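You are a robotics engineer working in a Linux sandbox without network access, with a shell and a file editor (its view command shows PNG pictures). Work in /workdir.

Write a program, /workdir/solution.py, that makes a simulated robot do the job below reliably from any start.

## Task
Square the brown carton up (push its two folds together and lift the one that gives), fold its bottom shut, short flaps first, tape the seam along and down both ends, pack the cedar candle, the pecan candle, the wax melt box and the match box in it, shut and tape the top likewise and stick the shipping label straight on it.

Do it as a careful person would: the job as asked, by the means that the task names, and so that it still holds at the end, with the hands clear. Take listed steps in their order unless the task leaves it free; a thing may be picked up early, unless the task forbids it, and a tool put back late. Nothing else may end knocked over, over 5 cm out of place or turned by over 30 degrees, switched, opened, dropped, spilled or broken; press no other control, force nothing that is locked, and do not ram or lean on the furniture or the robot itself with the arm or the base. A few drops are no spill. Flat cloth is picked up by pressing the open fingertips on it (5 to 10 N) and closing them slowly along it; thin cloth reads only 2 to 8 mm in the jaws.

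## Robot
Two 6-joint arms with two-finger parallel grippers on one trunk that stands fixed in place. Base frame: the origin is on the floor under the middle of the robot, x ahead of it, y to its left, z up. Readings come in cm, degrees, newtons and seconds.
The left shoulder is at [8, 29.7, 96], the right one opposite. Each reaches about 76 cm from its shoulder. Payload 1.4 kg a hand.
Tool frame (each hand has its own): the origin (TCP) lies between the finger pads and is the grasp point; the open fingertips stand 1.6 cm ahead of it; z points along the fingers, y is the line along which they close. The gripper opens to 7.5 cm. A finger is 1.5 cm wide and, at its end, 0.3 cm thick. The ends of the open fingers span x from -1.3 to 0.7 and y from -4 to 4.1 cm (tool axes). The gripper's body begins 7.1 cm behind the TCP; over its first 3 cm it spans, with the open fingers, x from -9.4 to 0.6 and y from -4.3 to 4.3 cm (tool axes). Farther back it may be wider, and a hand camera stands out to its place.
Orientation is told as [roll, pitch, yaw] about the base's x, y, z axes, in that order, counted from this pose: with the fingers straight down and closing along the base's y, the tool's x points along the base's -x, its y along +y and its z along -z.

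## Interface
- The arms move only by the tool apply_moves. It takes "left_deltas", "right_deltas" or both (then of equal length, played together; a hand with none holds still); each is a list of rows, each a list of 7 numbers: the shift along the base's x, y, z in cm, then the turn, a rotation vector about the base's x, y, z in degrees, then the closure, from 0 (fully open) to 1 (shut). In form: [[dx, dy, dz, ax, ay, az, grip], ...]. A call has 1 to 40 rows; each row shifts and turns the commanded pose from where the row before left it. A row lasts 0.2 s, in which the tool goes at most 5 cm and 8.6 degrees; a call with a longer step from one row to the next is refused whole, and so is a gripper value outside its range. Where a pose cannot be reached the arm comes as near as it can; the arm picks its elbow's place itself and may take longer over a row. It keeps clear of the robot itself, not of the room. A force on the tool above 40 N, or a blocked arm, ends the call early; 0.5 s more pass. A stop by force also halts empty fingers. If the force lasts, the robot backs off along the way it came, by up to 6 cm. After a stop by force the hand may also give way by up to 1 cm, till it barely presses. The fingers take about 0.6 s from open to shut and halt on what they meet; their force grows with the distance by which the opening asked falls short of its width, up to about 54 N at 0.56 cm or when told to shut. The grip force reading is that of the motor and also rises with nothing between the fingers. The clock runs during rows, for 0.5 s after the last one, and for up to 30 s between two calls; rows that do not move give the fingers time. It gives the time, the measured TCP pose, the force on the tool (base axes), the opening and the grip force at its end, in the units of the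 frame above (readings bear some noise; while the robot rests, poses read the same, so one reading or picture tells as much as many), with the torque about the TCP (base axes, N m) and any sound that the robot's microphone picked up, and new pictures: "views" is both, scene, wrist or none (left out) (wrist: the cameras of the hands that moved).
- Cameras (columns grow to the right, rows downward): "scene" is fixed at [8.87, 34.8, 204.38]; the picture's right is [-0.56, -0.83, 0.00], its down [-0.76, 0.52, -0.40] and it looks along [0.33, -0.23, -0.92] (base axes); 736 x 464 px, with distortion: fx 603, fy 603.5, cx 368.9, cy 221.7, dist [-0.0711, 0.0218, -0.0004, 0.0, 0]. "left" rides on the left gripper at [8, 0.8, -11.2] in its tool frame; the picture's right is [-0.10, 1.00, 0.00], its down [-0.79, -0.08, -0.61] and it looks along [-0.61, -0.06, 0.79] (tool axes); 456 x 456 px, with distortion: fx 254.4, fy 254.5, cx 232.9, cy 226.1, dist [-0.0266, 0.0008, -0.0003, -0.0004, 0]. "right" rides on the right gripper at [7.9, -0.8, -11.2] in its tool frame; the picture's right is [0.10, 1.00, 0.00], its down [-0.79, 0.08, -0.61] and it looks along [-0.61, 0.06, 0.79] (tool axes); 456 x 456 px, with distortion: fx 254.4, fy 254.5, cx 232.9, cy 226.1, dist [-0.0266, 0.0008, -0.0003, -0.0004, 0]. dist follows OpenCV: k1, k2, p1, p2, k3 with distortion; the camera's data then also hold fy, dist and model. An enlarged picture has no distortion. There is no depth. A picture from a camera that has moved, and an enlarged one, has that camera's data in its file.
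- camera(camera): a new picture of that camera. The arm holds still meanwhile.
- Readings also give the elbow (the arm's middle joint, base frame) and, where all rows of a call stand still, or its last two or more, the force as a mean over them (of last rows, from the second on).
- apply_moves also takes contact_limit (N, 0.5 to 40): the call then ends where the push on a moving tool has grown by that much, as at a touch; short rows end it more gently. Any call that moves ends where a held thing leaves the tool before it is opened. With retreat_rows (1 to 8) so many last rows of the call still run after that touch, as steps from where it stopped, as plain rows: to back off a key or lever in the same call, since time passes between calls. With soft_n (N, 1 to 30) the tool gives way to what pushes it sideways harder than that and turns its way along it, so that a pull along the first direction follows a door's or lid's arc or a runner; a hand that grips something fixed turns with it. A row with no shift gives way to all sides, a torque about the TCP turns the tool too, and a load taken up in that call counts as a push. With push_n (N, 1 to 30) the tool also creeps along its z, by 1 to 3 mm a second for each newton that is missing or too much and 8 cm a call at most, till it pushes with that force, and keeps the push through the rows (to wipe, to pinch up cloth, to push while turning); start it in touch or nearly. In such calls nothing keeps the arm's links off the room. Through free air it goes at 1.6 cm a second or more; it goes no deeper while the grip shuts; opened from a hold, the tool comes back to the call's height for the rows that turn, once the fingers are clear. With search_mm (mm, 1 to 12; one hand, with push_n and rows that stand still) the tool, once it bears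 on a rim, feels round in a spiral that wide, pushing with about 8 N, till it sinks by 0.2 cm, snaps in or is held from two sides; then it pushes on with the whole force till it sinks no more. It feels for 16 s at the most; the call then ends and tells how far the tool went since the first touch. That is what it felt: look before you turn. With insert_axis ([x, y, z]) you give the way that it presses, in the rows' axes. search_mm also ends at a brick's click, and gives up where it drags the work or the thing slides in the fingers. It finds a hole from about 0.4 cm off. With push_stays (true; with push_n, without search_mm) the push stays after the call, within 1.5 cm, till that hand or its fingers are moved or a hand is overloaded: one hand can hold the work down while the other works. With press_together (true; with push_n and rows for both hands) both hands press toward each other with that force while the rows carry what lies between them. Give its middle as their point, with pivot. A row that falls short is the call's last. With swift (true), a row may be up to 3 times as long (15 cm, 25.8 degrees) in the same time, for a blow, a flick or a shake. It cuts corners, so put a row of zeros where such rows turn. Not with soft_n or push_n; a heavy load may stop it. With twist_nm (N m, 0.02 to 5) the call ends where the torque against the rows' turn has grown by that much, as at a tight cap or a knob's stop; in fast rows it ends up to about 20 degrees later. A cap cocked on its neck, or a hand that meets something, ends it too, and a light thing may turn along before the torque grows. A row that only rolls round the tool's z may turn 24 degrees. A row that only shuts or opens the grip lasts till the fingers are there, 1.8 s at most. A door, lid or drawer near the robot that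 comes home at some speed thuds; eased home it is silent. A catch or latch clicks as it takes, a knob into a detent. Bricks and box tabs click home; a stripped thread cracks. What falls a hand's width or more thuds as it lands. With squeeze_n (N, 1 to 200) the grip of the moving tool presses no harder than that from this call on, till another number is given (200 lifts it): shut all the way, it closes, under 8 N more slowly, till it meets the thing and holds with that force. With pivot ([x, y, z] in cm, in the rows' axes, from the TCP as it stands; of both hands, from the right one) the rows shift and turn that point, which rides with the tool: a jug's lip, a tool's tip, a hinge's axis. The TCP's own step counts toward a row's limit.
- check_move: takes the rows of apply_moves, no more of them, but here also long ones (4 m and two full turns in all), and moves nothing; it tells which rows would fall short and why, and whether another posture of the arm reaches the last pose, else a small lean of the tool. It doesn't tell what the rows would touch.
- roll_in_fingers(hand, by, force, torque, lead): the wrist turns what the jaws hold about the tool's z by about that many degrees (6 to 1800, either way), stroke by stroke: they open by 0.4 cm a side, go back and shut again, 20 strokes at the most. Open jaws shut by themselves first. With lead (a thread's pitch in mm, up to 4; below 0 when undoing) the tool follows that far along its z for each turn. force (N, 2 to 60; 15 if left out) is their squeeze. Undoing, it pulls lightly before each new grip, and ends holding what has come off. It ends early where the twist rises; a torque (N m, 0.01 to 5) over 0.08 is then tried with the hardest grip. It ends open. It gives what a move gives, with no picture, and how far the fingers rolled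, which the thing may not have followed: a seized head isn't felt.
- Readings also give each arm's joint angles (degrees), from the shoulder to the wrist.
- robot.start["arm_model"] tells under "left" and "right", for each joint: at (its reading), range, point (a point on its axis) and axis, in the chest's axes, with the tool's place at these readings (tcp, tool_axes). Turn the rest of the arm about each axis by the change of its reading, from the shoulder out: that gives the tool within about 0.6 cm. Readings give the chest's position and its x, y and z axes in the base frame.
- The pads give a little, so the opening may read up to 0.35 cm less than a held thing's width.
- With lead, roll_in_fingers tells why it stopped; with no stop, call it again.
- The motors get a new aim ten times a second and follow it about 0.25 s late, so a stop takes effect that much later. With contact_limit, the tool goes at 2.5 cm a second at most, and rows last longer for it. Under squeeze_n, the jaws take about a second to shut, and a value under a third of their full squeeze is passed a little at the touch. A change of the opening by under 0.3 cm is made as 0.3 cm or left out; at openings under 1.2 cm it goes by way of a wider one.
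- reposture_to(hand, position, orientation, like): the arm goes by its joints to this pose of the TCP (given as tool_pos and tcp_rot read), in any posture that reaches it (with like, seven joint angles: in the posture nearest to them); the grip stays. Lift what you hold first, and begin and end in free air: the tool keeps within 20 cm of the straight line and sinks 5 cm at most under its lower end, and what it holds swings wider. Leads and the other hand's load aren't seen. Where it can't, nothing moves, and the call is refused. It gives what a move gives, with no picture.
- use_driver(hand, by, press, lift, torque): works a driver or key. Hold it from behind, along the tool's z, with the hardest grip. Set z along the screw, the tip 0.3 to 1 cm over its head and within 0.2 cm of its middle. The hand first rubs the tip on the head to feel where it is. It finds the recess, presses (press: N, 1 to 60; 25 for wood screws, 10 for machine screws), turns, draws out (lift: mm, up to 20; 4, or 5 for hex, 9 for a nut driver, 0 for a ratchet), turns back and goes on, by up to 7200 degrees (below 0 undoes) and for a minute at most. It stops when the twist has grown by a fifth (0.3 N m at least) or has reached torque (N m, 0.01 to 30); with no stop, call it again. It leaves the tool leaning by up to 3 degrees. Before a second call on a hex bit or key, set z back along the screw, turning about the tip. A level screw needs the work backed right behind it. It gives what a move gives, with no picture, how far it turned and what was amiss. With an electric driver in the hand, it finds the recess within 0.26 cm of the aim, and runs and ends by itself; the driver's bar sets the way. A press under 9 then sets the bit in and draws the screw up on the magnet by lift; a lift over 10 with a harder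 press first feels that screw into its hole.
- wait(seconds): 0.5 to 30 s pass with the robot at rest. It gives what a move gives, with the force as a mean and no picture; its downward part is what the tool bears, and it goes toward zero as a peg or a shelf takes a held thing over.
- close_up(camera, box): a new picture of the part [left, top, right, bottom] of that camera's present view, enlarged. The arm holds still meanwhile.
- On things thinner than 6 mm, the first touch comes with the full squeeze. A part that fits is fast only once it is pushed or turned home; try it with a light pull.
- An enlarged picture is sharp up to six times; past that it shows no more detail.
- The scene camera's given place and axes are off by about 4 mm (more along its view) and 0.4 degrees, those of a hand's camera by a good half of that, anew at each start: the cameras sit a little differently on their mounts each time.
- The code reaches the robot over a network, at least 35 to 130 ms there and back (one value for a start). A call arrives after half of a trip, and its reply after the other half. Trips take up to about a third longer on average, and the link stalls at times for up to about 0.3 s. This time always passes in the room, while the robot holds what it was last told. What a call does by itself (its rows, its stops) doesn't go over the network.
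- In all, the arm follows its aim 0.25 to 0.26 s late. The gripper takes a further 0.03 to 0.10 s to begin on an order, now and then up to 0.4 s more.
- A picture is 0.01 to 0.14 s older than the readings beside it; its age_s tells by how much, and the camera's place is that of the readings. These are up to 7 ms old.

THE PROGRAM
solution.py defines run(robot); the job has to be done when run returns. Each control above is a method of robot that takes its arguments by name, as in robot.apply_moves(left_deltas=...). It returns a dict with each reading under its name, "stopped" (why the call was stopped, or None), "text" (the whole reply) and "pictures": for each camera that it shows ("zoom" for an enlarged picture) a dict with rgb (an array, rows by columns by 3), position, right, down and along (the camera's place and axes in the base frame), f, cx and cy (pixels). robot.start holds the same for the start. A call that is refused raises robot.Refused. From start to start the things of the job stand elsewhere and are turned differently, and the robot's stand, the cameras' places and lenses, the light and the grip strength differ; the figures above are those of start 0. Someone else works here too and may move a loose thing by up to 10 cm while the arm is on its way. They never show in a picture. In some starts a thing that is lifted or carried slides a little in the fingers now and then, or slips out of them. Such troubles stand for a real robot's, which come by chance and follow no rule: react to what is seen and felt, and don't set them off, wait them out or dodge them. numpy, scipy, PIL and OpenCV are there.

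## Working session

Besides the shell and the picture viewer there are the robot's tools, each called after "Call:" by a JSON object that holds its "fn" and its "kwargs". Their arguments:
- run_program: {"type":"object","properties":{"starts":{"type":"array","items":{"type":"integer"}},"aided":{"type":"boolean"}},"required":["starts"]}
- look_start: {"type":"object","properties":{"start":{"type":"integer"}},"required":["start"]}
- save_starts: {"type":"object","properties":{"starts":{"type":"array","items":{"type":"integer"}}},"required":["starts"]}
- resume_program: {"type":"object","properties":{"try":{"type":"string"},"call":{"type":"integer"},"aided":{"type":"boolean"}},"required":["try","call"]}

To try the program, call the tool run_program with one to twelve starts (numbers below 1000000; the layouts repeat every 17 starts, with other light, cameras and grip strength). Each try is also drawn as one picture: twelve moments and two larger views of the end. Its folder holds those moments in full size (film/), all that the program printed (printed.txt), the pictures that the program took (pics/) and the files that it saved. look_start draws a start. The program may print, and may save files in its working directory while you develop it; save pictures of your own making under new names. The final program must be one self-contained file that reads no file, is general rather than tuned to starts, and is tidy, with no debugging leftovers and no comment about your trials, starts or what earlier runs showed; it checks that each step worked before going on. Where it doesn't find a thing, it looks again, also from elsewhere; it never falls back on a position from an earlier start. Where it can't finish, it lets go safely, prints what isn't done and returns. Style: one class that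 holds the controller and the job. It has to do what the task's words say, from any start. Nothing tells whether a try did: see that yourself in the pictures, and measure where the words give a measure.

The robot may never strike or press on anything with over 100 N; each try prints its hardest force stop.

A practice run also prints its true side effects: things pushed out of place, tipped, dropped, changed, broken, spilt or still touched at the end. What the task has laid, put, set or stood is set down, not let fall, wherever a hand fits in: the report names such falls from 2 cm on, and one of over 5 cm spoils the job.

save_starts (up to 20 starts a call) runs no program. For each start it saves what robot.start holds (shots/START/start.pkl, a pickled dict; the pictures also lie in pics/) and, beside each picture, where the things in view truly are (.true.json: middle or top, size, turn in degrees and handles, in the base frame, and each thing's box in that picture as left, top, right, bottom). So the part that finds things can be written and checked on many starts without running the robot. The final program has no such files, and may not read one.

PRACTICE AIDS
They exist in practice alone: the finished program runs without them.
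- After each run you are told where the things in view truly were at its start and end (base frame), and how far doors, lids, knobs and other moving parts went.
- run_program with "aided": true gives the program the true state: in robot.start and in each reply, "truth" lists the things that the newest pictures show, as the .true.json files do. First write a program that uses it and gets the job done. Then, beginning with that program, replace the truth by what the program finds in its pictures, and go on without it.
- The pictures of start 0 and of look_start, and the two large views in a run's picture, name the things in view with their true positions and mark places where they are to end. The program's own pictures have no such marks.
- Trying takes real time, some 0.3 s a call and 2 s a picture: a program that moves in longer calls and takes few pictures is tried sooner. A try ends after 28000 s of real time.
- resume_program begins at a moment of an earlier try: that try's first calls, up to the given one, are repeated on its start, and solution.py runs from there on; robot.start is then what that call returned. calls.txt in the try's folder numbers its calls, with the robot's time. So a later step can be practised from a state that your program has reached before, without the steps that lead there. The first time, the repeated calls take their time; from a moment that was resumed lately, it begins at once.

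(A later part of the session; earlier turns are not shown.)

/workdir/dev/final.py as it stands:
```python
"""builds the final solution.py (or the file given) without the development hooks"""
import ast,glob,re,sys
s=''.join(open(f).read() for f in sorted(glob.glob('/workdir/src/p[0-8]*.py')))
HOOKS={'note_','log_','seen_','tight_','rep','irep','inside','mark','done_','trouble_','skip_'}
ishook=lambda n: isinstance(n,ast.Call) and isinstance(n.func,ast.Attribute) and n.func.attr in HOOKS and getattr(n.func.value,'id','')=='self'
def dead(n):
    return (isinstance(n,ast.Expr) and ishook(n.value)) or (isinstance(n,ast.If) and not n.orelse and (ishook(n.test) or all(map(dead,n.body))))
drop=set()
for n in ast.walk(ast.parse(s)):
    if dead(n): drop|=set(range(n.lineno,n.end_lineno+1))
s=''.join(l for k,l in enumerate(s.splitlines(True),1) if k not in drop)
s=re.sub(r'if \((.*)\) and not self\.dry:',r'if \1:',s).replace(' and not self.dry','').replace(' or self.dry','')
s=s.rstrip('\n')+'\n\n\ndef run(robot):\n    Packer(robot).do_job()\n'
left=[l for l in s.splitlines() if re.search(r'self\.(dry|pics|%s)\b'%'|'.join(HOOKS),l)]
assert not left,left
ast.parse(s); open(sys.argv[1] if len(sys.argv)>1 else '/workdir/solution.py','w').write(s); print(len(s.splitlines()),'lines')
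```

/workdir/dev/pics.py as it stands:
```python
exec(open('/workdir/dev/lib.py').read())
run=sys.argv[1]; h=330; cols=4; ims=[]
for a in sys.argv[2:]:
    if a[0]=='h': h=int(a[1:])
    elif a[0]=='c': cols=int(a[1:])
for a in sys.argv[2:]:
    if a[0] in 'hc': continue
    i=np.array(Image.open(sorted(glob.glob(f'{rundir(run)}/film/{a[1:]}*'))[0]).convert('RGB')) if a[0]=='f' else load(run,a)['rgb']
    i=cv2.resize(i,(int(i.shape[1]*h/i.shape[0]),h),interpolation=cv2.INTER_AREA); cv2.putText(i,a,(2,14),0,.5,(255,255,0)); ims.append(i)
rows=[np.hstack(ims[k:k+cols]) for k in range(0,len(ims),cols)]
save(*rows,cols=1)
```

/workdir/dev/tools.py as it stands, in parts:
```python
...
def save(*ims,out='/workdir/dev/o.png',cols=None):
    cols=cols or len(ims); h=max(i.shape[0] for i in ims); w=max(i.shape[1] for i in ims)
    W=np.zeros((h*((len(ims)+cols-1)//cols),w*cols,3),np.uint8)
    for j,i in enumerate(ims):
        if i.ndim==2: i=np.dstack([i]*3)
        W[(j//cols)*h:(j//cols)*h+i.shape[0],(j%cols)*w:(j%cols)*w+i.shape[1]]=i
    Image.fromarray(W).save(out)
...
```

Call:
{"fn": "resume_program", "kwargs": {"try": "101_start204", "call": 852, "aided": true}}

```text
start 204: the program ran to its end; ended at 1996 s after 170 calls; force stops 0; side effects: none; picture: runs/114_start204/film.png
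truly, at the start (base frame, cm): brown carton middle [46.5, 7.2, 76.2], turned -90.0 degrees; cedar candle middle [57.5, 34.5, 78.3], turned -90.0 degrees; brown carton inside top [42.0, 7.2, 83.6], turned -90.0 degrees; pecan candle middle [49.7, 25.5, 78.3], turned -90.0 degrees; wax melt box middle [57.7, 25.5, 77.8], turned -90.0 degrees; match box middle [49.5, 34.6, 77.5], turned -90.0 degrees; shipping label middle [50.9, -29.5, 83.5], turned -90.0 degrees; brown carton back bottom flap middle [37.7, -7.3, 77.1], turned to 0.0 degrees (shut 90.0, open 0.0); brown carton front bottom flap middle [37.7, 7.2, 76.2], turned to 0.0 degrees (shut 90.0, open 0.0); brown carton left bottom flap middle [38.1, 10.5, 76.8], turned to 0.0 degrees (shut 90.0, open 0.0); brown carton back wall middle [46.5, -7.3, 77.1], turned to 178.0 degrees (shut 90.0, open 0.0); brown carton left wall middle [46.5, 10.5, 76.8], turned to 2.0 degrees (shut 90.0, open 0.0); teal t-shirt middle [44.1, 68.9, 79.1], its own corners (two of the hem, then the upper outer ends) [[40.9, 67.8, 76.9], [43.5, 67.1, 76.1], [49.9, 60.3, 76.1], [41.4, 78.9, 76.2]], the middle of its top edge [48.5, 70.6, 76.2], 21% lying open; brown carton back top flap middle [55.3, -7.3, 77.1], turned to 0.0 degrees (shut 90.0, open 0.0); red tape gun middle [50.0, 48.5, 78.9], turned 0.0 degrees; brown carton front top flap middle [55.3, 7.2, 76.2], turned to 0.0 degrees (shut 90.0, open 0.0)
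truly, at the end (base frame, cm): brown carton middle [50.1, -6.8, 81.2], turned -138.0 degrees; cedar candle middle [49.7, -3.2, 78.5], turned -109.0 degrees; pecan candle middle [44.2, -3.9, 78.5], turned 73.0 degrees; shipping label middle [50.9, -29.5, 83.5], turned -90.0 degrees; red tape gun middle [33.0, 52.9, 78.9], turned -44.0 degrees; label feeder middle [53.5, -29.5, 79.7], turned -90.0 degrees; brown carton right wall middle [37.1, -8.4, 81.2], turned to 89.5 degrees (shut 90.0, open 0.0); brown carton right top flap middle [39.8, -6.0, 86.1], turned to 87.0 degrees (shut 90.0, open 0.0); order tray middle [54.1, 29.9, 76.6], turned -88.0 degrees; brown carton back top flap middle [41.8, 2.2, 88.8], turned to 47.3 degrees (shut 90.0, open 0.0); brown carton back wall middle [40.0, 4.2, 81.2], turned to 90.5 degrees (shut 90.0, open 0.0); brown carton front top flap middle [48.3, -4.8, 88.8], turned to 46.8 degrees (shut 90.0, open 0.0); brown carton right bottom flap middle [39.8, -6.0, 76.5], turned to 89.7 degrees (shut 90.0, open 0.0); brown carton left top flap middle [50.2, 3.4, 86.1], turned to 87.1 degrees (shut 90.0, open 0.0)
truly, parts that move: brown carton back bottom flap turns from 90 (shut) to 0 (open) degrees: 0 at the start, 0 to 90.1 on the way, 90 at the end; brown carton front bottom flap turns from 90 (shut) to 0 (open) degrees: 0 at the start, 0 to 90.1 on the way, 90 at the end; brown carton left bottom flap turns from 90 (shut) to 0 (open) degrees: 0 at the start, 0 to 89.8 on the way, 89.7 at the end; brown carton back wall turns from 90 (shut) to 0 (open) degrees: 178 at the start, 90.5 to 178 on the way, 90.5 at the end; brown carton left wall turns from 90 (shut) to 0 (open) degrees: 2 at the start, 2 to 89.5 on the way, 89.5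 at the end; brown carton back top flap turns from 90 (shut) to 0 (open) degrees: 0 at the start, -1.6 to 90.3 on the way, 47.3 at the end; brown carton front top flap turns from 90 (shut) to 0 (open) degrees: 0 at the start, -7.8 to 90.3 on the way, 46.8 at the end; brown carton left top flap turns from 90 (shut) to 0 (open) degrees: -0.4 at the start, -5.4 to 161.7 on the way, 87.1 at the end
heck_hold

@e1=864 t1657 Could not pack the pecan candle: the pecan candle slipped out of the fingers.
#867 saw q0.89/1  err[0.0 -0.1 0.1]-0,-0 | rb90 K[46.1 -2.0 81.2] x49
<slid: [0.2 0.0 1.9]0 9.7> #881 saw q0.80/2  err[0.1 -0.3 0.1]0,0 | bb90 x50
#893 saw q0.76/2  err[0.2 -0.1 0.1]0,0 | 
#894 mat[6.2 3.5]-27=[6.2 3.4 -3.4]t0 wax[-2.6 4.8]0=[-2.6 4.8 -3.1]t5 ced[2.0 -4.6]0=[2.2 -4.6 -2.7]t6 pec[-2.2 -1.6]0=[-2.5 -1.5 -2.7]t6

@s9=894 t1713 <work on the carton: [45.0 -1.0 81.3]41 2.5> <crease left: [4 7 -45 180] 0.7 -26.4> #898 saw q0.69/2 lt46 err[-0.2 -0.5 0.0]-1,1 | fb90 lb90 lt5 K[44.4 -3.8 81.2] x53
<crease left: [3 14 -12 180] 0.6 0.3> #903 saw q0.67/2 lt46 err[0.1 -0.3 0.0]-1,-0 | 
<flap: [-1 -1] 5.5 5.5> #911 saw q0.90/1  err[0.0 -0.2 0.1]-0,-1 | 
<draw the carton square: [] 0.5> #917 saw q0.81/3  err[0.0 -0.2 0.0]-0,0 | bb90 fb90
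#925 saw q0.64/3  err[0.1 -0.2 0.0]-0,0 | ft-5 K[44.8 -3.9 81.2] x54
<hold: [0.0 0.0 2.0]0 2.0> <pinch: [32 60 60 40 0 0] > #932 saw q0.85/1  err[0.0 -0.1 0.0]-0,-0 | lb90
<skew: [] 5.4> #943 saw q0.79/1  err[0.1 -0.1 0.0]-0,-0 | K[45.7 -1.0 81.2] x45
<fold left right: [-2 150 5 20 0] 0.6 0.7> #947 saw q0.66/1  err[0.1 -0.1 0.1]-1,-0 | fb90 ft-5
<flap: [55 -1] 4.7 4.2> #958 saw q0.78/1 lt55 err[0.1 -0.1 0.1]-1,-0 | rb90 K[46.0 -0.7 81.2]
<crease left: [4 7 -35 180] 0.8 -55.6> #962 saw q0.63/2 lt55 err[0.2 -0.2 0.0]-0,0 | bb90 fb90 lb90 lt55 K[46.0 -0.6 81.2]
<flap: [92 77] 5.1 4.9> <flap: [92 -1] 5.1 4.2> #971 saw q0.86/1 lt92 err[0.1 -0.2 0.1]-1,-0 | rb90 K[45.4 -0.9 81.2] x42
<fold right right: [0 0 5 12 0] 0.4 1.1> #973 saw q0.84/1  err[0.1 -0.1 0.0]-0,-0 | bb90 fb90 lt87 K[45.4 -0.8 81.2]
<flap: [53 13] 5.2 4.2> #984 saw q0.87/1 rt53 err[0.1 -0.1 0.1]-0,-0 | rt53 K[44.8 -1.3 81.2]
<crease right: [-4 0 0 0] 0.5 1.5> #986 saw q0.79/1 rt53 err[0.1 -0.1 0.0]-0,-0 | bb90 fb90 lt87 K[44.8 -1.2 81.2]
<flap: [86 86] 5.0 5.0> <flap: [86 13] 5.0 4.2> #994 saw q0.87/1 rt86 err[0.1 -0.1 0.1]-0,-0 | rt87 K[44.9 -1.3 81.2]
<fold front left: [-6 240 5 5 0] 0.2 0.1> #997 saw q0.82/1  err[0.1 -0.1 0.1]-0,-0 | fb90 lt87
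<flap: [47 47] 5.3 5.2> #1008 saw q0.88/1 ft47 err[0.0 -0.1 0.1]-0,0 | ft47 K[45.0 -1.3 81.2]
<fold back left: [6 60 5 5 0] -0.1 -0.1> #1011 saw q0.84/1 ft47 err[0.0 -0.1 0.1]-0,-0 | bb90 lt87
<flap: [44 45] 5.5 5.5> #1022 saw q0.88/1 ft47 bt44 err[0.0 0.0 0.1]-0,0 | bt47

@s10=1022 t1996 The carton is packed, taped and labelled.
[#864 Run the pecan candle slipped out of the fingers] s9=894/1713 s10=1022/1996 real 460
```

```bash
cd /workdir && N=$(ls runs/112_start251/pics/*zoom.png | xargs -n1 basename | awk -F_ '$1>105 && $1<215 {print $1"_"}' | head -24); echo $N; python3 dev/pics.py 112.251 $N h200 c8; python3 - <<'E'
from PIL import Image
i=Image.open('/workdir/dev/o.png'); i.thumbnail((1900,1900)); i.save('/workdir/dev/o.png')
E
```

```text
110_ 116_ 123_ 132_ 143_ 147_ 158_ 162_ 172_ 177_ 187_ 191_ 201_ 205_ 210_
```

View /workdir/dev/o.png

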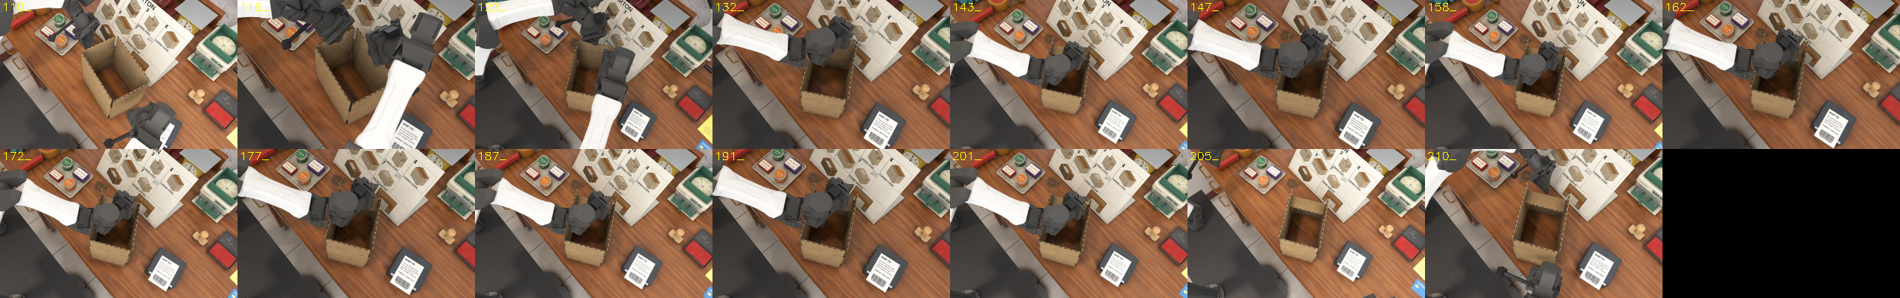

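```bash
cd /workdir && python3 dev/final.py && python3 dev/lint.py solution.py | grep -v "unused self"; cp solution.py bak/solution_115.py && cp -r src bak/src_115; grep -c "truth\|pickle\|log_\|note_\|\.dry" solution.py
```

```text
2537 lines
unused in spot {'self'}
unused in best {'self'}
unused in fold_pose {'self'}
unused in pinch_pose {'self'}
unused in attempt {'self'}
undefined attrs set() unread set()
long lines 0 140
0
```

Call:
{"fn": "run_program", "kwargs": {"starts": [255,256,257,258,259,260,261,262,263,264,265,271]}}

```text
start 255: the program ran to its end; ended at 1683 s after 828 calls; force stops 0; side effects: none; picture: runs/115_start255/film.png
truly, at the start (base frame, cm): brown carton middle [46.5, 7.2, 76.2], turned -90.0 degrees; cedar candle middle [57.5, 34.5, 78.3], turned -90.0 degrees; brown carton inside top [42.0, 7.2, 83.6], turned -90.0 degrees; pecan candle middle [49.7, 25.5, 78.3], turned -90.0 degrees; wax melt box middle [57.7, 25.5, 77.8], turned -90.0 degrees; match box middle [49.5, 34.6, 77.5], turned -90.0 degrees; shipping label middle [50.9, -29.5, 83.5], turned -90.0 degrees; brown carton back bottom flap middle [37.7, -7.3, 77.1], turned to 0.0 degrees (shut 90.0, open 0.0); brown carton front bottom flap middle [37.7, 7.2, 76.2], turned to 0.0 degrees (shut 90.0, open 0.0); brown carton left bottom flap middle [38.1, 10.5, 76.8], turned to 0.0 degrees (shut 90.0, open 0.0); brown carton back wall middle [46.5, -7.3, 77.1], turned to 178.0 degrees (shut 90.0, open 0.0); brown carton left wall middle [46.5, 10.5, 76.8], turned to 2.0 degrees (shut 90.0, open 0.0); teal t-shirt middle [44.1, 68.9, 79.1], its own corners (two of the hem, then the upper outer ends) [[40.9, 67.8, 76.9], [43.5, 67.1, 76.1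], [49.9, 60.3, 76.1], [41.4, 78.9, 76.2]], the middle of its top edge [48.5, 70.6, 76.2], 21% lying open; brown carton back top flap middle [55.3, -7.3, 77.1], turned to 0.0 degrees (shut 90.0, open 0.0); brown carton front top flap middle [55.3, 7.2, 76.2], turned to 0.0 degrees (shut 90.0, open 0.0); red tape gun middle [50.0, 48.5, 78.9], turned 0.0 degrees
truly, at the end (base frame, cm): brown carton middle [49.8, -6.9, 81.2], turned -134.0 degrees; shipping label middle [42.6, 0.1, 86.5], turned -44.0 degrees; red tape gun middle [48.7, 48.0, 78.9], turned 0.0 degrees; label feeder middle [53.5, -29.5, 79.7], turned -90.0 degrees; brown carton right wall middle [37.0, -9.5, 81.2], turned to 89.7 degrees (shut 90.0, open 0.0); brown carton right top flap middle [39.6, -6.8, 85.9], turned to 89.9 degrees (shut 90.0, open 0.0); order tray middle [53.1, 29.6, 76.6], turned -92.0 degrees; brown carton back wall middle [39.1, 3.4, 81.2], turned to 90.3 degrees (shut 90.0, open 0.0); brown carton front top flap middle [47.2, -4.4, 86.3], turned to 90.2 degrees (shut 90.0, open 0.0); teal t-shirt middle [44.1, 68.9, 79.1], its own corners (two of the hem, then the upper outer ends) [[40.9, 67.8, 76.9], [43.5, 67.1, 76.1], [49.9, 60.3, 76.1], [41.4, 78.9, 76.2]], the middle of its top edge [48.5, 70.6, 76.2], 21% lying open; brown carton back top flap middle [41.7, 0.8, 86.3], turned to 90.1 degrees (shut 90.0, open 0.0); brown carton left top flap middle [49.3, 3.2, 85.9], turned to 89.9 degrees (shut 90.0, open 0.0); brown carton left wall middle [51.9, 5.9, 81.2], turned to 89.7 degrees (shut 90.0, open 0.0)
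truly, parts that move: brown carton back bottom flap turns from 90 (shut) to 0 (open) degrees: 0 at the start, -1 to 90.4 on the way, 90 at the end; brown carton front bottom flap turns from 90 (shut) to 0 (open) degrees: 0 at the start, 0 to 90.4 on the way, 90 at the end; brown carton left bottom flap turns from 90 (shut) to 0 (open) degrees: 0 at the start, 0 to 172 on the way, 89.7 at the end; brown carton back wall turns from 90 (shut) to 0 (open) degrees: 178 at the start, 45 to 178 on the way, 90.3 at the end; brown carton left wall turns from 90 (shut) to 0 (open) degrees: 2 at the start, 2 to 135 on the way, 89.7 at the end; brown carton back top flap turns from 90 (shut) to 0 (open) degrees: 0 at the start, -0.5 to 90.4 on the way, 90.1 at the end; brown carton front top flap turns from 90 (shut) to 0 (open) degrees: 0 at the start, -1.5 to 90.4 on the way, 90.2 at the end; brown carton left top flap turns from 90 (shut) to 0 (open) degrees: 0 at the start, 0 to 161.2 on the way, 89.9 at the end
Could not pack the wax melt box: the wax melt box slipped out of the fingers.
Could not pack the wax melt box: the wax melt box slipped out of the fingers.
Could not pack the wax melt box: the wax melt box slipped out of the fingers.
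The carton is packed, taped and labelled.

start 256: the program ran to its end; ended at 1673 s after 807 calls; force stops 0; side effects: none; picture: runs/115_start256/film.png
truly, at the start (base frame, cm): brown carton middle [36.5, 2.2, 76.2], turned -90.0 degrees; cedar candle middle [47.5, 29.5, 78.3], turned -90.0 degrees; brown carton inside top [32.0, 2.2, 83.6], turned -90.0 degrees; pecan candle middle [39.7, 20.5, 78.3], turned -90.0 degrees; wax melt box middle [47.7, 20.5, 77.8], turned -90.0 degrees; match box middle [39.5, 29.6, 77.5], turned -90.0 degrees; shipping label middle [40.9, -34.5, 83.5], turned -90.0 degrees; order tray middle [43.5, 25.0, 76.6], turned -90.0 degrees; label feeder middle [43.5, -34.5, 79.7], turned -90.0 degrees; brown carton left wall middle [36.5, 5.5, 76.8], turned to 2.0 degrees (shut 90.0, open 0.0); brown carton left bottom flap middle [28.1, 5.5, 76.8], turned to 0.0 degrees (shut 90.0, open 0.0); brown carton left top flap middle [44.9, 5.5, 76.8], turned to 0.0 degrees (shut 90.0, open 0.0); red tape gun middle [40.0, 43.5, 78.9], turned 0.0 degrees; brown carton front bottom flap middle [27.7, 2.2, 76.2], turned to 0.0 degrees (shut 90.0, open 0.0); brown carton front top flap middle [45.3, 2.2, 76.2], turned to 0.0 degrees (shut 90.0, open 0.0); brown carton right bottom flap middle [28.1, -15.6, 76.4], turned to -0.0 degrees (shut 90.0, open 0.0)
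truly, at the end (base frame, cm): brown carton middle [45.7, -7.5, 81.2], turned -148.0 degrees; shipping label middle [39.8, 0.8, 86.5], turned -58.0 degrees; red tape gun middle [38.9, 43.2, 78.9], turned -1.0 degrees; label feeder middle [43.5, -34.5, 79.7], turned -90.0 degrees; order tray middle [43.7, 25.4, 76.6], turned -90.0 degrees; teal t-shirt middle [34.1, 63.9, 79.1], its own corners (two of the hem, then the upper outer ends) [[30.9, 62.8, 76.9], [33.5, 62.1, 76.1], [39.9, 55.3, 76.1], [31.4, 73.9, 76.2]], the middle of its top edge [38.5, 65.6, 76.2], 21% lying open; brown carton right wall middle [32.6, -7.0, 81.2], turned to 88.5 degrees (shut 90.0, open 0.0); brown carton right top flap middle [35.6, -5.0, 85.9], turned to 89.9 degrees (shut 90.0, open 0.0); brown carton back wall middle [37.5, 4.9, 81.2], turned to 91.5 degrees (shut 90.0, open 0.0); brown carton front top flap middle [43.7, -4.3, 86.3], turned to 90.2 degrees (shut 90.0, open 0.0); brown carton back top flap middle [39.4, 1.8, 86.3], turned to 90.2 degrees (shut 90.0, open 0.0); folded booklet middle [56.0, 53.0, 76.1], turned 5.0 degrees; brown carton right bottom flap middle [35.6, -5.0, 76.5], turned to 89.7 degrees (shut 90.0, open 0.0); brown carton left top flap middle [47.5, 2.4, 85.9], turned to 89.9 degrees (shut 90.0, open 0.0); rubber stamp middle [65.0, -37.0, 79.9], turned -90.0 degrees; brown carton left wall middle [50.6, 4.4, 81.2], turned to 88.5 degrees (shut 90.0, open 0.0)
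truly, parts that move: brown carton left wall turns from 90 (shut) to 0 (open) degrees: 2 at the start, 2 to 135 on the way, 88.5 at the end; brown carton left bottom flap turns from 90 (shut) to 0 (open) degrees: 0 at the start, 0 to 172 on the way, 89.7 at the end; brown carton left top flap turns from 90 (shut) to 0 (open) degrees: 0 at the start, 0 to 161.6 on the way, 89.9 at the end; brown carton front bottom flap turns from 90 (shut) to 0 (open) degrees: 0 at the start, 0 to 90.4 on the way, 90 at the end; brown carton front top flap turns from 90 (shut) to 0 (open) degrees: 0 at the start, -1.9 to 90.4 on the way, 90.2 at the end; brown carton right bottom flap turns from 90 (shut) to 0 (open) degrees: -0 at the start, -0 to 172 on the way, 89.7 at the end; brown carton right wall turns from 90 (shut) to 0 (open) degrees: 2 at the start, 2 to 135 on the way, 88.5 at the end; brown carton back bottom flap turns from 90 (shut) to 0 (open) degrees: 0 at the start, -1 to 90.4 on the way, 90 at the end
Could not pack the match box: the carton does not stay in its place.
The carton is packed, taped and labelled.

start 257: the program ran to its end; ended at 1542 s after 761 calls; force stops 0; side effects: none; picture: runs/115_start257/film.png
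truly, at the start (base frame, cm): brown carton middle [52.1, 3.2, 76.2], turned -102.0 degrees; cedar candle middle [63.1, 30.2, 78.3], turned -89.0 degrees; brown carton inside top [47.7, 4.1, 83.6], turned -102.0 degrees; pecan candle middle [55.4, 21.1, 78.3], turned -89.0 degrees; wax melt box middle [63.4, 21.2, 77.8], turned -89.0 degrees; match box middle [55.1, 30.2, 77.5], turned -89.0 degrees; shipping label middle [54.4, -29.1, 83.5], turned -95.0 degrees; brown carton back bottom flap middle [40.6, -9.3, 77.1], turned to 0.0 degrees (shut 90.0, open 0.0); brown carton right bottom flap middle [40.3, -12.5, 76.4], turned to -0.0 degrees (shut 90.0, open 0.0); brown carton left bottom flap middle [44.5, 8.0, 76.8], turned to 0.0 degrees (shut 90.0, open 0.0); brown carton front bottom flap middle [43.5, 4.9, 76.2], turned to 0.0 degrees (shut 90.0, open 0.0); brown carton back wall middle [49.2, -11.0, 77.1], turned to 178.0 degrees (shut 90.0, open 0.0); brown carton left wall middle [52.7, 6.3, 76.8], turned to 2.0 degrees (shut 90.0, open 0.0); order tray middle [59.1, 25.7, 76.6], turned -89.0 degrees; red tape gun middle [53.8, 44.3, 78.9], turned 1.0 degrees; brown carton back top flap middle [57.7, -12.8, 77.1], turned to 0.0 degrees (shut 90.0, open 0.0)
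truly, at the end (base frame, cm): brown carton middle [49.9, -6.0, 81.2], turned -143.0 degrees; shipping label middle [43.7, 2.1, 86.5], turned -52.0 degrees; red tape gun middle [52.5, 44.0, 78.9], turned 1.0 degrees; label feeder middle [57.0, -29.4, 79.7], turned -95.0 degrees; brown carton right wall middle [36.8, -6.6, 81.2], turned to 88.9 degrees (shut 90.0, open 0.0); brown carton right top flap middle [39.7, -4.3, 85.9], turned to 89.9 degrees (shut 90.0, open 0.0); teal t-shirt middle [49.1, 63.9, 79.0], its own corners (two of the hem, then the upper outer ends) [[45.9, 62.8, 76.9], [48.5, 62.1, 76.1], [54.9, 55.3, 76.1], [46.4, 73.9, 76.2]], the middle of its top edge [53.5, 65.6, 76.2], 21% lying open; brown carton back wall middle [40.8, 5.7, 81.2], turned to 91.1 degrees (shut 90.0, open 0.0); brown carton back top flap middle [43.0, 2.8, 86.3], turned to 90.2 degrees (shut 90.0, open 0.0); order tray middle [59.1, 25.7, 76.6], turned -89.0 degrees; brown carton front top flap middle [47.7, -3.1, 86.3], turned to 90.2 degrees (shut 90.0, open 0.0); brown carton left top flap middle [51.0, 4.0, 85.9], turned to 89.9 degrees (shut 90.0, open 0.0)
truly, parts that move: brown carton back bottom flap turns from 90 (shut) to 0 (open) degrees: 0 at the start, 0 to 90.5 on the way, 90 at the end; brown carton right bottom flap turns from 90 (shut) to 0 (open) degrees: -0 at the start, -0.6 to 172 on the way, 89.7 at the end; brown carton left bottom flap turns from 90 (shut) to 0 (open) degrees: 0 at the start, -1.3 to 172 on the way, 89.7 at the end; brown carton front bottom flap turns from 90 (shut) to 0 (open) degrees: 0 at the start, -0.9 to 90.6 on the way, 90 at the end; brown carton back wall turns from 90 (shut) to 0 (open) degrees: 178 at the start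, 45 to 178 on the way, 91.1 at the end; brown carton left wall turns from 90 (shut) to 0 (open) degrees: 2 at the start, 2 to 135 on the way, 88.9 at the end; brown carton back top flap turns from 90 (shut) to 0 (open) degrees: 0 at the start, -1.6 to 90.4 on the way, 90.2 at the end; brown carton left top flap turns from 90 (shut) to 0 (open) degrees: 0 at the start, -0.1 to 161.7 on the way, 89.9 at the end
The carton is packed, taped and labelled.

start 258: the program ran to its end; ended at 1531 s after 757 calls; force stops 0; side effects: none; picture: runs/115_start258/film.png
truly, at the start (base frame, cm): brown carton middle [47.4, 10.7, 76.2], turned -95.0 degrees; cedar candle middle [62.6, 40.3, 78.3], turned -90.0 degrees; brown carton inside top [42.9, 11.1, 83.6], turned -95.0 degrees; pecan candle middle [54.7, 31.4, 78.3], turned -90.0 degrees; wax melt box middle [62.7, 31.3, 77.8], turned -90.0 degrees; match box middle [54.6, 40.5, 77.5], turned -90.0 degrees; shipping label middle [53.7, -23.6, 83.5], turned -103.0 degrees; brown carton back bottom flap middle [37.3, -3.0, 77.1], turned to 0.0 degrees (shut 90.0, open 0.0); brown carton front bottom flap middle [38.6, 11.4, 76.2], turned to 0.0 degrees (shut 90.0, open 0.0); brown carton back wall middle [46.1, -3.8, 77.1], turned to 178.0 degrees (shut 90.0, open 0.0); brown carton left bottom flap middle [39.3, 14.7, 76.8], turned to 0.0 degrees (shut 90.0, open 0.0); brown carton left wall middle [47.6, 13.9, 76.8], turned to 2.0 degrees (shut 90.0, open 0.0); brown carton back top flap middle [54.8, -4.5, 77.1], turned to 0.0 degrees (shut 90.0, open 0.0); order tray middle [58.5, 35.9, 76.6], turned -90.0 degrees; brown carton front top flap middle [56.1, 9.9, 76.2], turned to 0.0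 degrees (shut 90.0, open 0.0); brown carton left top flap middle [56.0, 13.2, 76.8], turned to 0.0 degrees (shut 90.0, open 0.0)
truly, at the end (base frame, cm): brown carton middle [49.4, -7.4, 81.2], turned -146.0 degrees; shipping label middle [43.3, 1.1, 86.5], turned -56.0 degrees; brown carton right wall middle [36.2, -7.2, 81.2], turned to 88.2 degrees (shut 90.0, open 0.0); brown carton right top flap middle [39.2, -5.1, 85.9], turned to 89.9 degrees (shut 90.0, open 0.0); label feeder middle [56.2, -24.1, 79.7], turned -103.0 degrees; order tray middle [58.6, 35.9, 76.6], turned -90.0 degrees; brown carton back wall middle [40.8, 4.7, 81.2], turned to 91.8 degrees (shut 90.0, open 0.0); brown carton front top flap middle [47.3, -4.3, 86.3], turned to 90.2 degrees (shut 90.0, open 0.0); brown carton back top flap middle [42.8, 1.7, 86.3], turned to 90.2 degrees (shut 90.0, open 0.0); red tape gun middle [56.5, 55.2, 78.9], turned -6.0 degrees; brown carton left top flap middle [50.9, 2.5, 85.9], turned to 89.9 degrees (shut 90.0, open 0.0)
truly, parts that move: brown carton back bottom flap turns from 90 (shut) to 0 (open) degrees: 0 at the start, 0 to 90.4 on the way, 90 at the end; brown carton front bottom flap turns from 90 (shut) to 0 (open) degrees: 0 at the start, -0.2 to 90.5 on the way, 90 at the end; brown carton back wall turns from 90 (shut) to 0 (open) degrees: 178 at the start, 45 to 178 on the way, 91.8 at the end; brown carton left bottom flap turns from 90 (shut) to 0 (open) degrees: 0 at the start, -0.1 to 172 on the way, 89.7 at the end; brown carton left wall turns from 90 (shut) to 0 (open) degrees: 2 at the start, 2 to 135 on the way, 88.2 at the end; brown carton back top flap turns from 90 (shut) to 0 (open) degrees: 0 at the start,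 -0.6 to 90.4 on the way, 90.2 at the end; brown carton front top flap turns from 90 (shut) to 0 (open) degrees: 0 at the start, -1.8 to 90.4 on the way, 90.2 at the end; brown carton left top flap turns from 90 (shut) to 0 (open) degrees: 0 at the start, -0.8 to 161.6 on the way, 89.9 at the end
The carton is packed, taped and labelled.

start 259: the program ran to its end; ended at 1709 s after 803 calls; force stops 0; side effects: none; picture: runs/115_start259/film.png
truly, at the start (base frame, cm): cedar candle middle [57.5, 39.5, 78.3], turned -90.0 degrees; brown carton inside top [44.7, 12.0, 83.6], turned -99.0 degrees; pecan candle middle [49.7, 30.5, 78.3], turned -90.0 degrees; wax melt box middle [57.7, 30.5, 77.8], turned -90.0 degrees; match box middle [49.5, 39.6, 77.5], turned -90.0 degrees; shipping label middle [48.6, -24.2, 83.5], turned -85.0 degrees; brown carton back bottom flap middle [38.1, -1.6, 77.1], turned to 0.0 degrees (shut 90.0, open 0.0); brown carton right bottom flap middle [38.0, -4.9, 76.4], turned to -0.0 degrees (shut 90.0, open 0.0); brown carton back wall middle [46.7, -3.0, 77.1], turned to 178.0 degrees (shut 90.0, open 0.0); brown carton front bottom flap middle [40.4, 12.7, 76.2], turned to 0.0 degrees (shut 90.0, open 0.0); brown carton right wall middle [46.2, -6.3, 76.4], turned to 2.0 degrees (shut 90.0, open 0.0); brown carton left bottom flap middle [41.3, 15.8, 76.8], turned to 0.0 degrees (shut 90.0, open 0.0); red tape gun middle [47.0, 54.2, 78.9], turned 1.0 degrees; brown carton left wall middle [49.6, 14.5, 76.8], turned to 2.0 degrees (shut 90.0, open 0.0); brown carton back top flap middle [55.4, -4.4, 77.1], turned to 0.0 degrees (shut 90.0, open 0.0); teal t-shirt middle [44.1, 73.9, 79.1], its own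 corners (two of the hem, then the upper outer ends) [[40.9, 72.8, 76.9], [43.5, 72.1, 76.1], [49.9, 65.3, 76.1], [41.4, 83.9, 76.2]], the middle of its top edge [48.5, 75.6, 76.2], 21% lying open
truly, at the end (base frame, cm): brown carton middle [47.9, -5.6, 81.2], turned -142.0 degrees; shipping label middle [41.5, 2.0, 86.5], turned -52.0 degrees; red tape gun middle [44.8, 53.5, 78.9], turned 1.0 degrees; order tray middle [53.5, 35.0, 76.6], turned -90.0 degrees; brown carton back wall middle [38.8, 6.1, 81.2], turned to 90.3 degrees (shut 90.0, open 0.0); brown carton back top flap middle [41.0, 3.2, 86.3], turned to 90.2 degrees (shut 90.0, open 0.0); brown carton left top flap middle [48.9, 4.6, 85.9], turned to 89.9 degrees (shut 90.0, open 0.0); brown carton left wall middle [51.8, 6.8, 81.2], turned to 89.7 degrees (shut 90.0, open 0.0)
truly, parts that move: brown carton back bottom flap turns from 90 (shut) to 0 (open) degrees: 0 at the start, -0.7 to 90.4 on the way, 90 at the end; brown carton right bottom flap turns from 90 (shut) to 0 (open) degrees: -0 at the start, -0.5 to 172 on the way, 89.7 at the end; brown carton back wall turns from 90 (shut) to 0 (open) degrees: 178 at the start, 45 to 178 on the way, 90.3 at the end; brown carton front bottom flap turns from 90 (shut) to 0 (open) degrees: 0 at the start, 0 to 90.4 on the way, 90 at the end; brown carton right wall turns from 90 (shut) to 0 (open) degrees: 2 at the start, 2 to 135 on the way, 89.7 at the end; brown carton left bottom flap turns from 90 (shut) to 0 (open) degrees: 0 at the start, -0.6 to 172 on the way, 89.7 at the end; brown carton left wall turns from 90 (shut) to 0 (open) degrees: 2 at the start, 2 to 135 on the way, 89.7 at the end; brown carton back top flap turns from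 90 (shut) to 0 (open) degrees: 0 at the start, -1.2 to 90.4 on the way, 90.2 at the end
Could not pack the cedar candle: the cedar candle slipped out of the fingers.
The carton is packed, taped and labelled.

start 260: the program ran to its end; ended at 1675 s after 814 calls; force stops 0; side effects: none; picture: runs/115_start260/film.png
truly, at the start (base frame, cm): brown carton middle [46.2, 3.0, 76.2], turned -92.0 degrees; cedar candle middle [62.0, 29.4, 78.3], turned -91.0 degrees; brown carton inside top [41.7, 3.2, 83.6], turned -92.0 degrees; pecan candle middle [54.0, 20.5, 78.3], turned -91.0 degrees; wax melt box middle [62.0, 20.4, 77.8], turned -91.0 degrees; match box middle [54.0, 29.6, 77.5], turned -91.0 degrees; shipping label middle [49.3, -35.9, 83.5], turned -118.0 degrees; brown carton back bottom flap middle [36.8, -11.1, 77.1], turned to 0.0 degrees (shut 90.0, open 0.0); brown carton front bottom flap middle [37.5, 3.4, 76.2], turned to 0.0 degrees (shut 90.0, open 0.0); brown carton left bottom flap middle [38.0, 6.6, 76.8], turned to 0.0 degrees (shut 90.0, open 0.0); brown carton back wall middle [45.6, -11.5, 77.1], turned to 178.0 degrees (shut 90.0, open 0.0); brown carton left wall middle [46.3, 6.3, 76.8], turned to 2.0 degrees (shut 90.0, open 0.0); teal t-shirt middle [49.1, 63.9, 79.1], its own corners (two of the hem, then the upper outer ends) [[45.9, 62.8, 76.9], [48.5, 62.1, 76.1], [54.9, 55.3, 76.1], [46.4, 73.9, 76.2]], the middle of its top edge [53.5, 65.6, 76.2], 21% lying open; brown carton back top flap middle [54.3, -11.8, 77.1], turned to 0.0 degrees (shut 90.0, open 0.0); red tape gun middle [53.2, 45.5, 78.9], turned -4.0 degrees; brown carton front top flap middle [55.0, 2.6, 76.2], turned to 0.0 degrees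 (shut 90.0, open 0.0)
truly, at the end (base frame, cm): brown carton middle [48.3, -7.1, 81.2], turned -149.0 degrees; shipping label middle [42.8, 1.4, 86.5], turned -58.0 degrees; label feeder middle [51.6, -37.1, 79.7], turned -118.0 degrees; red tape gun middle [52.2, 45.6, 78.9], turned -3.0 degrees; brown carton right wall middle [35.2, -6.4, 81.2], turned to 88.7 degrees (shut 90.0, open 0.0); brown carton right top flap middle [38.3, -4.4, 85.9], turned to 89.9 degrees (shut 90.0, open 0.0); brown carton back wall middle [40.3, 5.4, 81.2], turned to 91.3 degrees (shut 90.0, open 0.0); teal t-shirt middle [49.1, 63.9, 79.0], its own corners (two of the hem, then the upper outer ends) [[45.9, 62.8, 76.9], [48.5, 62.1, 76.1], [54.9, 55.3, 76.1], [46.4, 73.9, 76.2]], the middle of its top edge [53.5, 65.6, 76.2], 21% lying open; brown carton back top flap middle [42.2, 2.3, 86.3], turned to 90.2 degrees (shut 90.0, open 0.0); brown carton front top flap middle [46.4, -4.0, 86.3], turned to 90.2 degrees (shut 90.0, open 0.0); order tray middle [58.0, 25.0, 76.6], turned -91.0 degrees; brown carton right bottom flap middle [38.3, -4.4, 76.5], turned to 89.7 degrees (shut 90.0, open 0.0)
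truly, parts that move: brown carton back bottom flap turns from 90 (shut) to 0 (open) degrees: 0 at the start, 0 to 90.4 on the way, 90 at the end; brown carton front bottom flap turns from 90 (shut) to 0 (open) degrees: 0 at the start, 0 to 90.5 on the way, 90 at the end; brown carton left bottom flap turns from 90 (shut) to 0 (open) degrees: 0 at the start, -0.5 to 172 on the way, 89.7 at the end; brown carton back wall turns from 90 (shut) to 0 (open) degrees: 178 at the start, 45 to 178 on the way, 91.3 at the end; brown carton left wall turns from 90 (shut) to 0 (open) degrees: 2 at the start, 2 to 135 on the way, 88.7 at the end; brown carton back top flap turns from 90 (shut) to 0 (open) degrees: 0 at the start, -0.7 to 90.4 on the way, 90.2 at the end; brown carton front top flap turns from 90 (shut) to 0 (open) degrees: 0 at the start, -2.1 to 90.4 on the way, 90.2 at the end; brown carton left top flap turns from 90 (shut) to 0 (open) degrees: 0 at the start, -1 to 161.6 on the way, 89.9 at the end
The carton is packed, taped and labelled.

start 261: the program ran to its end; ended at 1206 s after 619 calls; force stops 0; side effects: none; picture: runs/115_start261/film.png
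truly, at the start (base frame, cm): brown carton middle [37.3, 6.3, 76.2], turned -87.0 degrees; cedar candle middle [50.2, 34.3, 78.3], turned -91.0 degrees; brown carton inside top [32.9, 6.0, 83.6], turned -87.0 degrees; pecan candle middle [42.3, 25.4, 78.3], turned -91.0 degrees; wax melt box middle [50.3, 25.3, 77.8], turned -91.0 degrees; match box middle [42.2, 34.5, 77.5], turned -91.0 degrees; shipping label middle [45.6, -27.3, 83.5], turned -60.0 degrees; brown carton back bottom flap middle [29.4, -8.7, 77.1], turned to 0.0 degrees (shut 90.0, open 0.0); brown carton front bottom flap middle [28.6, 5.8, 76.2], turned to 0.0 degrees (shut 90.0, open 0.0); brown carton back wall middle [38.1, -8.2, 77.1], turned to 178.0 degrees (shut 90.0, open 0.0); brown carton left bottom flap middle [28.8, 9.1, 76.8], turned to 0.0 degrees (shut 90.0, open 0.0); brown carton left wall middle [37.2, 9.5, 76.8], turned to 2.0 degrees (shut 90.0, open 0.0); brown carton back top flap middle [46.9, -7.7, 77.1], turned to 0.0 degrees (shut 90.0, open 0.0); order tray middle [46.2, 29.8, 76.6], turned -91.0 degrees; brown carton front top flap middle [46.1, 6.7, 76.2], turned to 0.0 degrees (shut 90.0, open 0.0); brown carton left top flap middle [45.5, 10.0, 76.8], turned to 0.0 degrees (shut 90.0, open 0.0)
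truly, at the end (base frame, cm): brown carton middle [50.4, -6.5, 81.2], turned -143.0 degrees; cedar candle middle [49.2, -3.9, 78.2], turned -132.0 degrees; brown carton inside top [45.9, -0.6, 76.8], turned -143.0 degrees; pecan candle middle [43.6, -3.9, 78.6], turned -101.0 degrees; wax melt box middle [41.6, 2.0, 79.3], turned -143.0 degrees; match box middle [48.6, 4.9, 77.8], turned -163.0 degrees; shipping label middle [45.6, -27.3, 83.5], turned -60.0 degrees; brown carton left top flap middle [54.2, 5.7, 89.6], turned to 0.0 degrees (shut 90.0, open 0.0); leaflet middle [69.1, 7.8, 89.3], turned -86.0 degrees; brown carton left wall middle [54.2, 5.7, 81.2], turned to 87.3 degrees (shut 90.0, open 0.0); brown carton front top flap middle [50.4, -6.5, 90.0], turned to 0.2 degrees (shut 90.0, open 0.0); brown carton left bottom flap middle [51.3, 3.3, 76.5], turned to 89.7 degrees (shut 90.0, open 0.0); brown carton back top flap middle [41.0, 4.8, 90.0], turned to 1.1 degrees (shut 90.0, open 0.0); brown carton front bottom flap middle [48.2, -3.6, 76.2], turned to 90.0 degrees (shut 90.0, open 0.0); brown carton back wall middle [40.9, 4.9, 81.2], turned to 92.7 degrees (shut 90.0, open 0.0); brown carton back bottom flap middle [43.2, 2.0, 76.2], turned to 90.0 degrees (shut 90.0, open 0.0)
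truly, parts that move: brown carton back bottom flap turns from 90 (shut) to 0 (open) degrees: 0 at the start, -0.3 to 90.4 on the way, 90 at the end; brown carton front bottom flap turns from 90 (shut) to 0 (open) degrees: 0 at the start, 0 to 90.4 on the way, 90 at the end; brown carton back wall turns from 90 (shut) to 0 (open) degrees: 178 at the start, 45 to 178 on the way, 92.7 at the end; brown carton left bottom flap turns from 90 (shut) to 0 (open) degrees: 0 at the start, 0 to 172 on the way, 89.7 at the end; brown carton left wall turns from 90 (shut) to 0 (open) degrees: 2 at the start, 2 to 135 on the way, 87.3 at the end; brown carton back top flap turns from 90 (shut) to 0 (open) degrees: 0 at the start, -1.1 to 5.4 on the way, 1.1 at the end; brown carton front top flap turns from 90 (shut) to 0 (open) degrees: 0 at the start, -3.4 to 7.4 on the way, 0.2 at the end; brown carton left top flap turns from 90 (shut) to 0 (open) degrees: 0 at the start, 0 to 0.1 on the way, 0 at the end
Could not fold the top shut: the left hand is held up on its way.
Could not clear the hands: the left hand is held up on its way.
Could not fold the top shut: the left hand is held up on its way.
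Could not clear the hands: the left hand is held up on its way.
Could not fold the top shut: the left hand is held up on its way.
Could not clear the hands: the left hand is held up on its way.
Could not fold the top shut: the left hand is held up on its way.
Could not clear the hands: the left hand is held up on its way.
Could not fold the top shut: the left hand is held up on its way.
Could not clear the hands: the left hand is held up on its way.
Could not fold the top shut: the left hand is held up on its way.
Could not clear the hands: the left hand is held up on its way.
Could not put the tape gun back: the left hand is held up on its way.
Not done: fold the top shut, tape the top, put the tape gun back, lay the label on, press the label on

start 262: the program ran to its end; ended at 1556 s after 766 calls; force stops 1, the hardest at 40 N; side effects: none; picture: runs/115_start262/film.png
truly, at the start (base frame, cm): brown carton middle [38.0, 6.0, 76.2], turned -72.0 degrees; cedar candle middle [52.5, 34.5, 78.3], turned -90.0 degrees; brown carton inside top [33.8, 4.7, 83.6], turned -72.0 degrees; pecan candle middle [44.7, 25.5, 78.3], turned -90.0 degrees; wax melt box middle [52.7, 25.5, 77.8], turned -90.0 degrees; match box middle [44.5, 34.6, 77.5], turned -90.0 degrees; shipping label middle [40.5, -33.5, 83.5], turned -77.0 degrees; label feeder middle [43.0, -32.9, 79.7], turned -77.0 degrees; teal t-shirt middle [39.1, 68.9, 79.1], its own corners (two of the hem, then the upper outer ends) [[35.9, 67.8, 76.9], [38.5, 67.1, 76.1], [44.9, 60.3, 76.1], [36.4, 78.9, 76.2]], the middle of its top edge [43.5, 70.6, 76.2], 21% lying open; red tape gun middle [46.4, 47.5, 78.9], turned 0.0 degrees; brown carton right bottom flap middle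 [35.5, -13.4, 76.4], turned to -0.0 degrees (shut 90.0, open 0.0); brown carton back bottom flap middle [34.2, -10.4, 77.1], turned to 0.0 degrees (shut 90.0, open 0.0); brown carton right wall middle [43.5, -10.9, 76.4], turned to 2.0 degrees (shut 90.0, open 0.0); blunt pencil middle [52.5, -65.1, 76.4], turned -91.0 degrees; brown carton back wall middle [42.5, -7.8, 77.1], turned to 178.0 degrees (shut 90.0, open 0.0); blunt pencil middle [54.7, -65.1, 76.4], turned -90.0 degrees
truly, at the end (base frame, cm): brown carton middle [48.5, -6.2, 81.2], turned -138.0 degrees; shipping label middle [41.7, 1.4, 86.5], turned -48.0 degrees; label feeder middle [43.0, -32.9, 79.7], turned -77.0 degrees; red tape gun middle [44.2, 47.0, 78.9], turned 1.0 degrees; order tray middle [48.5, 30.0, 76.6], turned -90.0 degrees; brown carton right wall middle [35.5, -7.7, 81.2], turned to 89.3 degrees (shut 90.0, open 0.0); brown carton right top flap middle [38.2, -5.3, 85.9], turned to 89.9 degrees (shut 90.0, open 0.0); brown carton back wall middle [38.5, 4.9, 81.2], turned to 90.7 degrees (shut 90.0, open 0.0); teal t-shirt middle [39.1, 68.9, 79.1], its own corners (two of the hem, then the upper outer ends) [[35.9, 67.8, 76.9], [38.5, 67.1, 76.1], [44.9, 60.3, 76.1], [36.4, 78.9, 76.2]], the middle of its top edge [43.5, 70.6, 76.2], 21% lying open; brown carton back top flap middle [40.9, 2.1, 86.3], turned to 90.2 degrees (shut 90.0, open 0.0); brown carton front top flap middle [46.0, -3.4, 86.3], turned to 90.2 degrees (shut 90.0, open 0.0); brown carton right bottom flap middle [38.2, -5.3, 76.5], turned to 89.7 degrees (shut 90.0, open 0.0); brown carton left top flap middle [48.7, 4.0, 85.9], turned to 89.9 degrees (shut 90.0, open 0.0)
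truly, parts that move: brown carton right bottom flap turns from 90 (shut) to 0 (open) degrees: -0 at the start, -0 to 172 on the way, 89.7 at the end; brown carton back bottom flap turns from 90 (shut) to 0 (open) degrees: 0 at the start, -0.5 to 90.4 on the way, 90 at the end; brown carton right wall turns from 90 (shut) to 0 (open) degrees: 2 at the start, 2 to 135 on the way, 89.3 at the end; brown carton back wall turns from 90 (shut) to 0 (open) degrees: 178 at the start, 45 to 178 on the way, 90.7 at the end; brown carton left wall turns from 90 (shut) to 0 (open) degrees: 2 at the start, 2 to 135 on the way, 89.3 at the end; brown carton left bottom flap turns from 90 (shut) to 0 (open) degrees: 0 at the start, -0.2 to 172 on the way, 89.7 at the end; brown carton front bottom flap turns from 90 (shut) to 0 (open) degrees: 0 at the start, 0 to 90.4 on the way, 90 at the end; brown carton left top flap turns from 90 (shut) to 0 (open) degrees: 0 at the start, -0.8 to 161.2 on the way, 89.9 at the end
The carton is packed, taped and labelled.

start 263: the program ran to its end; ended at 1591 s after 782 calls; force stops 0; side effects: none; picture: runs/115_start263/film.png
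truly, at the start (base frame, cm): brown carton middle [39.0, -0.2, 76.2], turned -97.0 degrees; cedar candle middle [31.1, 27.8, 78.3], turned -11.0 degrees; brown carton inside top [34.6, 0.4, 83.6], turned -97.0 degrees; pecan candle middle [38.5, 18.4, 78.3], turned -11.0 degrees; wax melt box middle [40.0, 26.3, 77.8], turned -11.0 degrees; match box middle [29.5, 19.9, 77.5], turned -11.0 degrees; shipping label middle [34.3, -35.1, 83.5], turned -109.0 degrees; order tray middle [34.8, 23.0, 76.6], turned -11.0 degrees; brown carton back bottom flap middle [28.6, -13.5, 77.1], turned to 0.0 degrees (shut 90.0, open 0.0); brown carton front bottom flap middle [30.3, 0.9, 76.2], turned to 0.0 degrees (shut 90.0, open 0.0); brown carton back wall middle [37.2, -14.6, 77.1], turned to 178.0 degrees (shut 90.0, open 0.0); brown carton left bottom flap middle [31.1, 4.1, 76.8], turned to 0.0 degrees (shut 90.0, open 0.0); red tape gun middle [40.5, 42.6, 78.9], turned 1.0 degrees; brown carton left wall middle [39.4, 3.0, 76.8], turned to 2.0 degrees (shut 90.0, open 0.0); brown carton back top flap middle [45.9, -15.7, 77.1], turned to 0.0 degrees (shut 90.0, open 0.0); brown carton left top flap middle [47.7, 2.0, 76.8], turned to 0.0 degrees (shut 90.0, open 0.0)
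truly, at the end (base frame, cm): brown carton middle [44.2, -7.2, 81.2], turned -141.0 degrees; shipping label middle [37.7, 0.3, 86.5], turned -50.0 degrees; label feeder middle [36.8, -36.0, 79.7], turned -109.0 degrees; red tape gun middle [39.8, 42.5, 78.9], turned 1.0 degrees; order tray middle [34.8, 23.0, 76.6], turned -11.0 degrees; teal t-shirt middle [34.1, 63.9, 79.1], its own corners (two of the hem, then the upper outer ends) [[30.9, 62.8, 76.9], [33.5, 62.2, 76.1], [39.9, 55.3, 76.1], [31.4, 73.9, 76.2]], the middle of its top edge [38.4, 65.6, 76.2], 21% lying open; brown carton right wall middle [31.1, -8.1, 81.2], turned to 89.7 degrees (shut 90.0, open 0.0); brown carton right top flap middle [34.0, -5.8, 85.9], turned to 90.0 degrees (shut 90.0, open 0.0); brown carton back wall middle [34.8, 4.3, 81.2], turned to 90.3 degrees (shut 90.0, open 0.0); brown carton back top flap middle [37.1, 1.4, 86.3], turned to 90.3 degrees (shut 90.0, open 0.0); brown carton front top flap middle [41.8, -4.4, 86.3], turned to 90.3 degrees (shut 90.0, open 0.0); brown carton left top flap middle [45.0, 2.9, 85.9], turned to 90.0 degrees (shut 90.0, open 0.0); folded booklet middle [56.0, 53.0, 76.1], turned 5.0 degrees; brown carton left wall middle [47.8, 5.2, 81.2], turned to 89.7 degrees (shut 90.0, open 0.0); rubber stamp middle [65.0, -37.0, 79.9], turned -90.0 degrees
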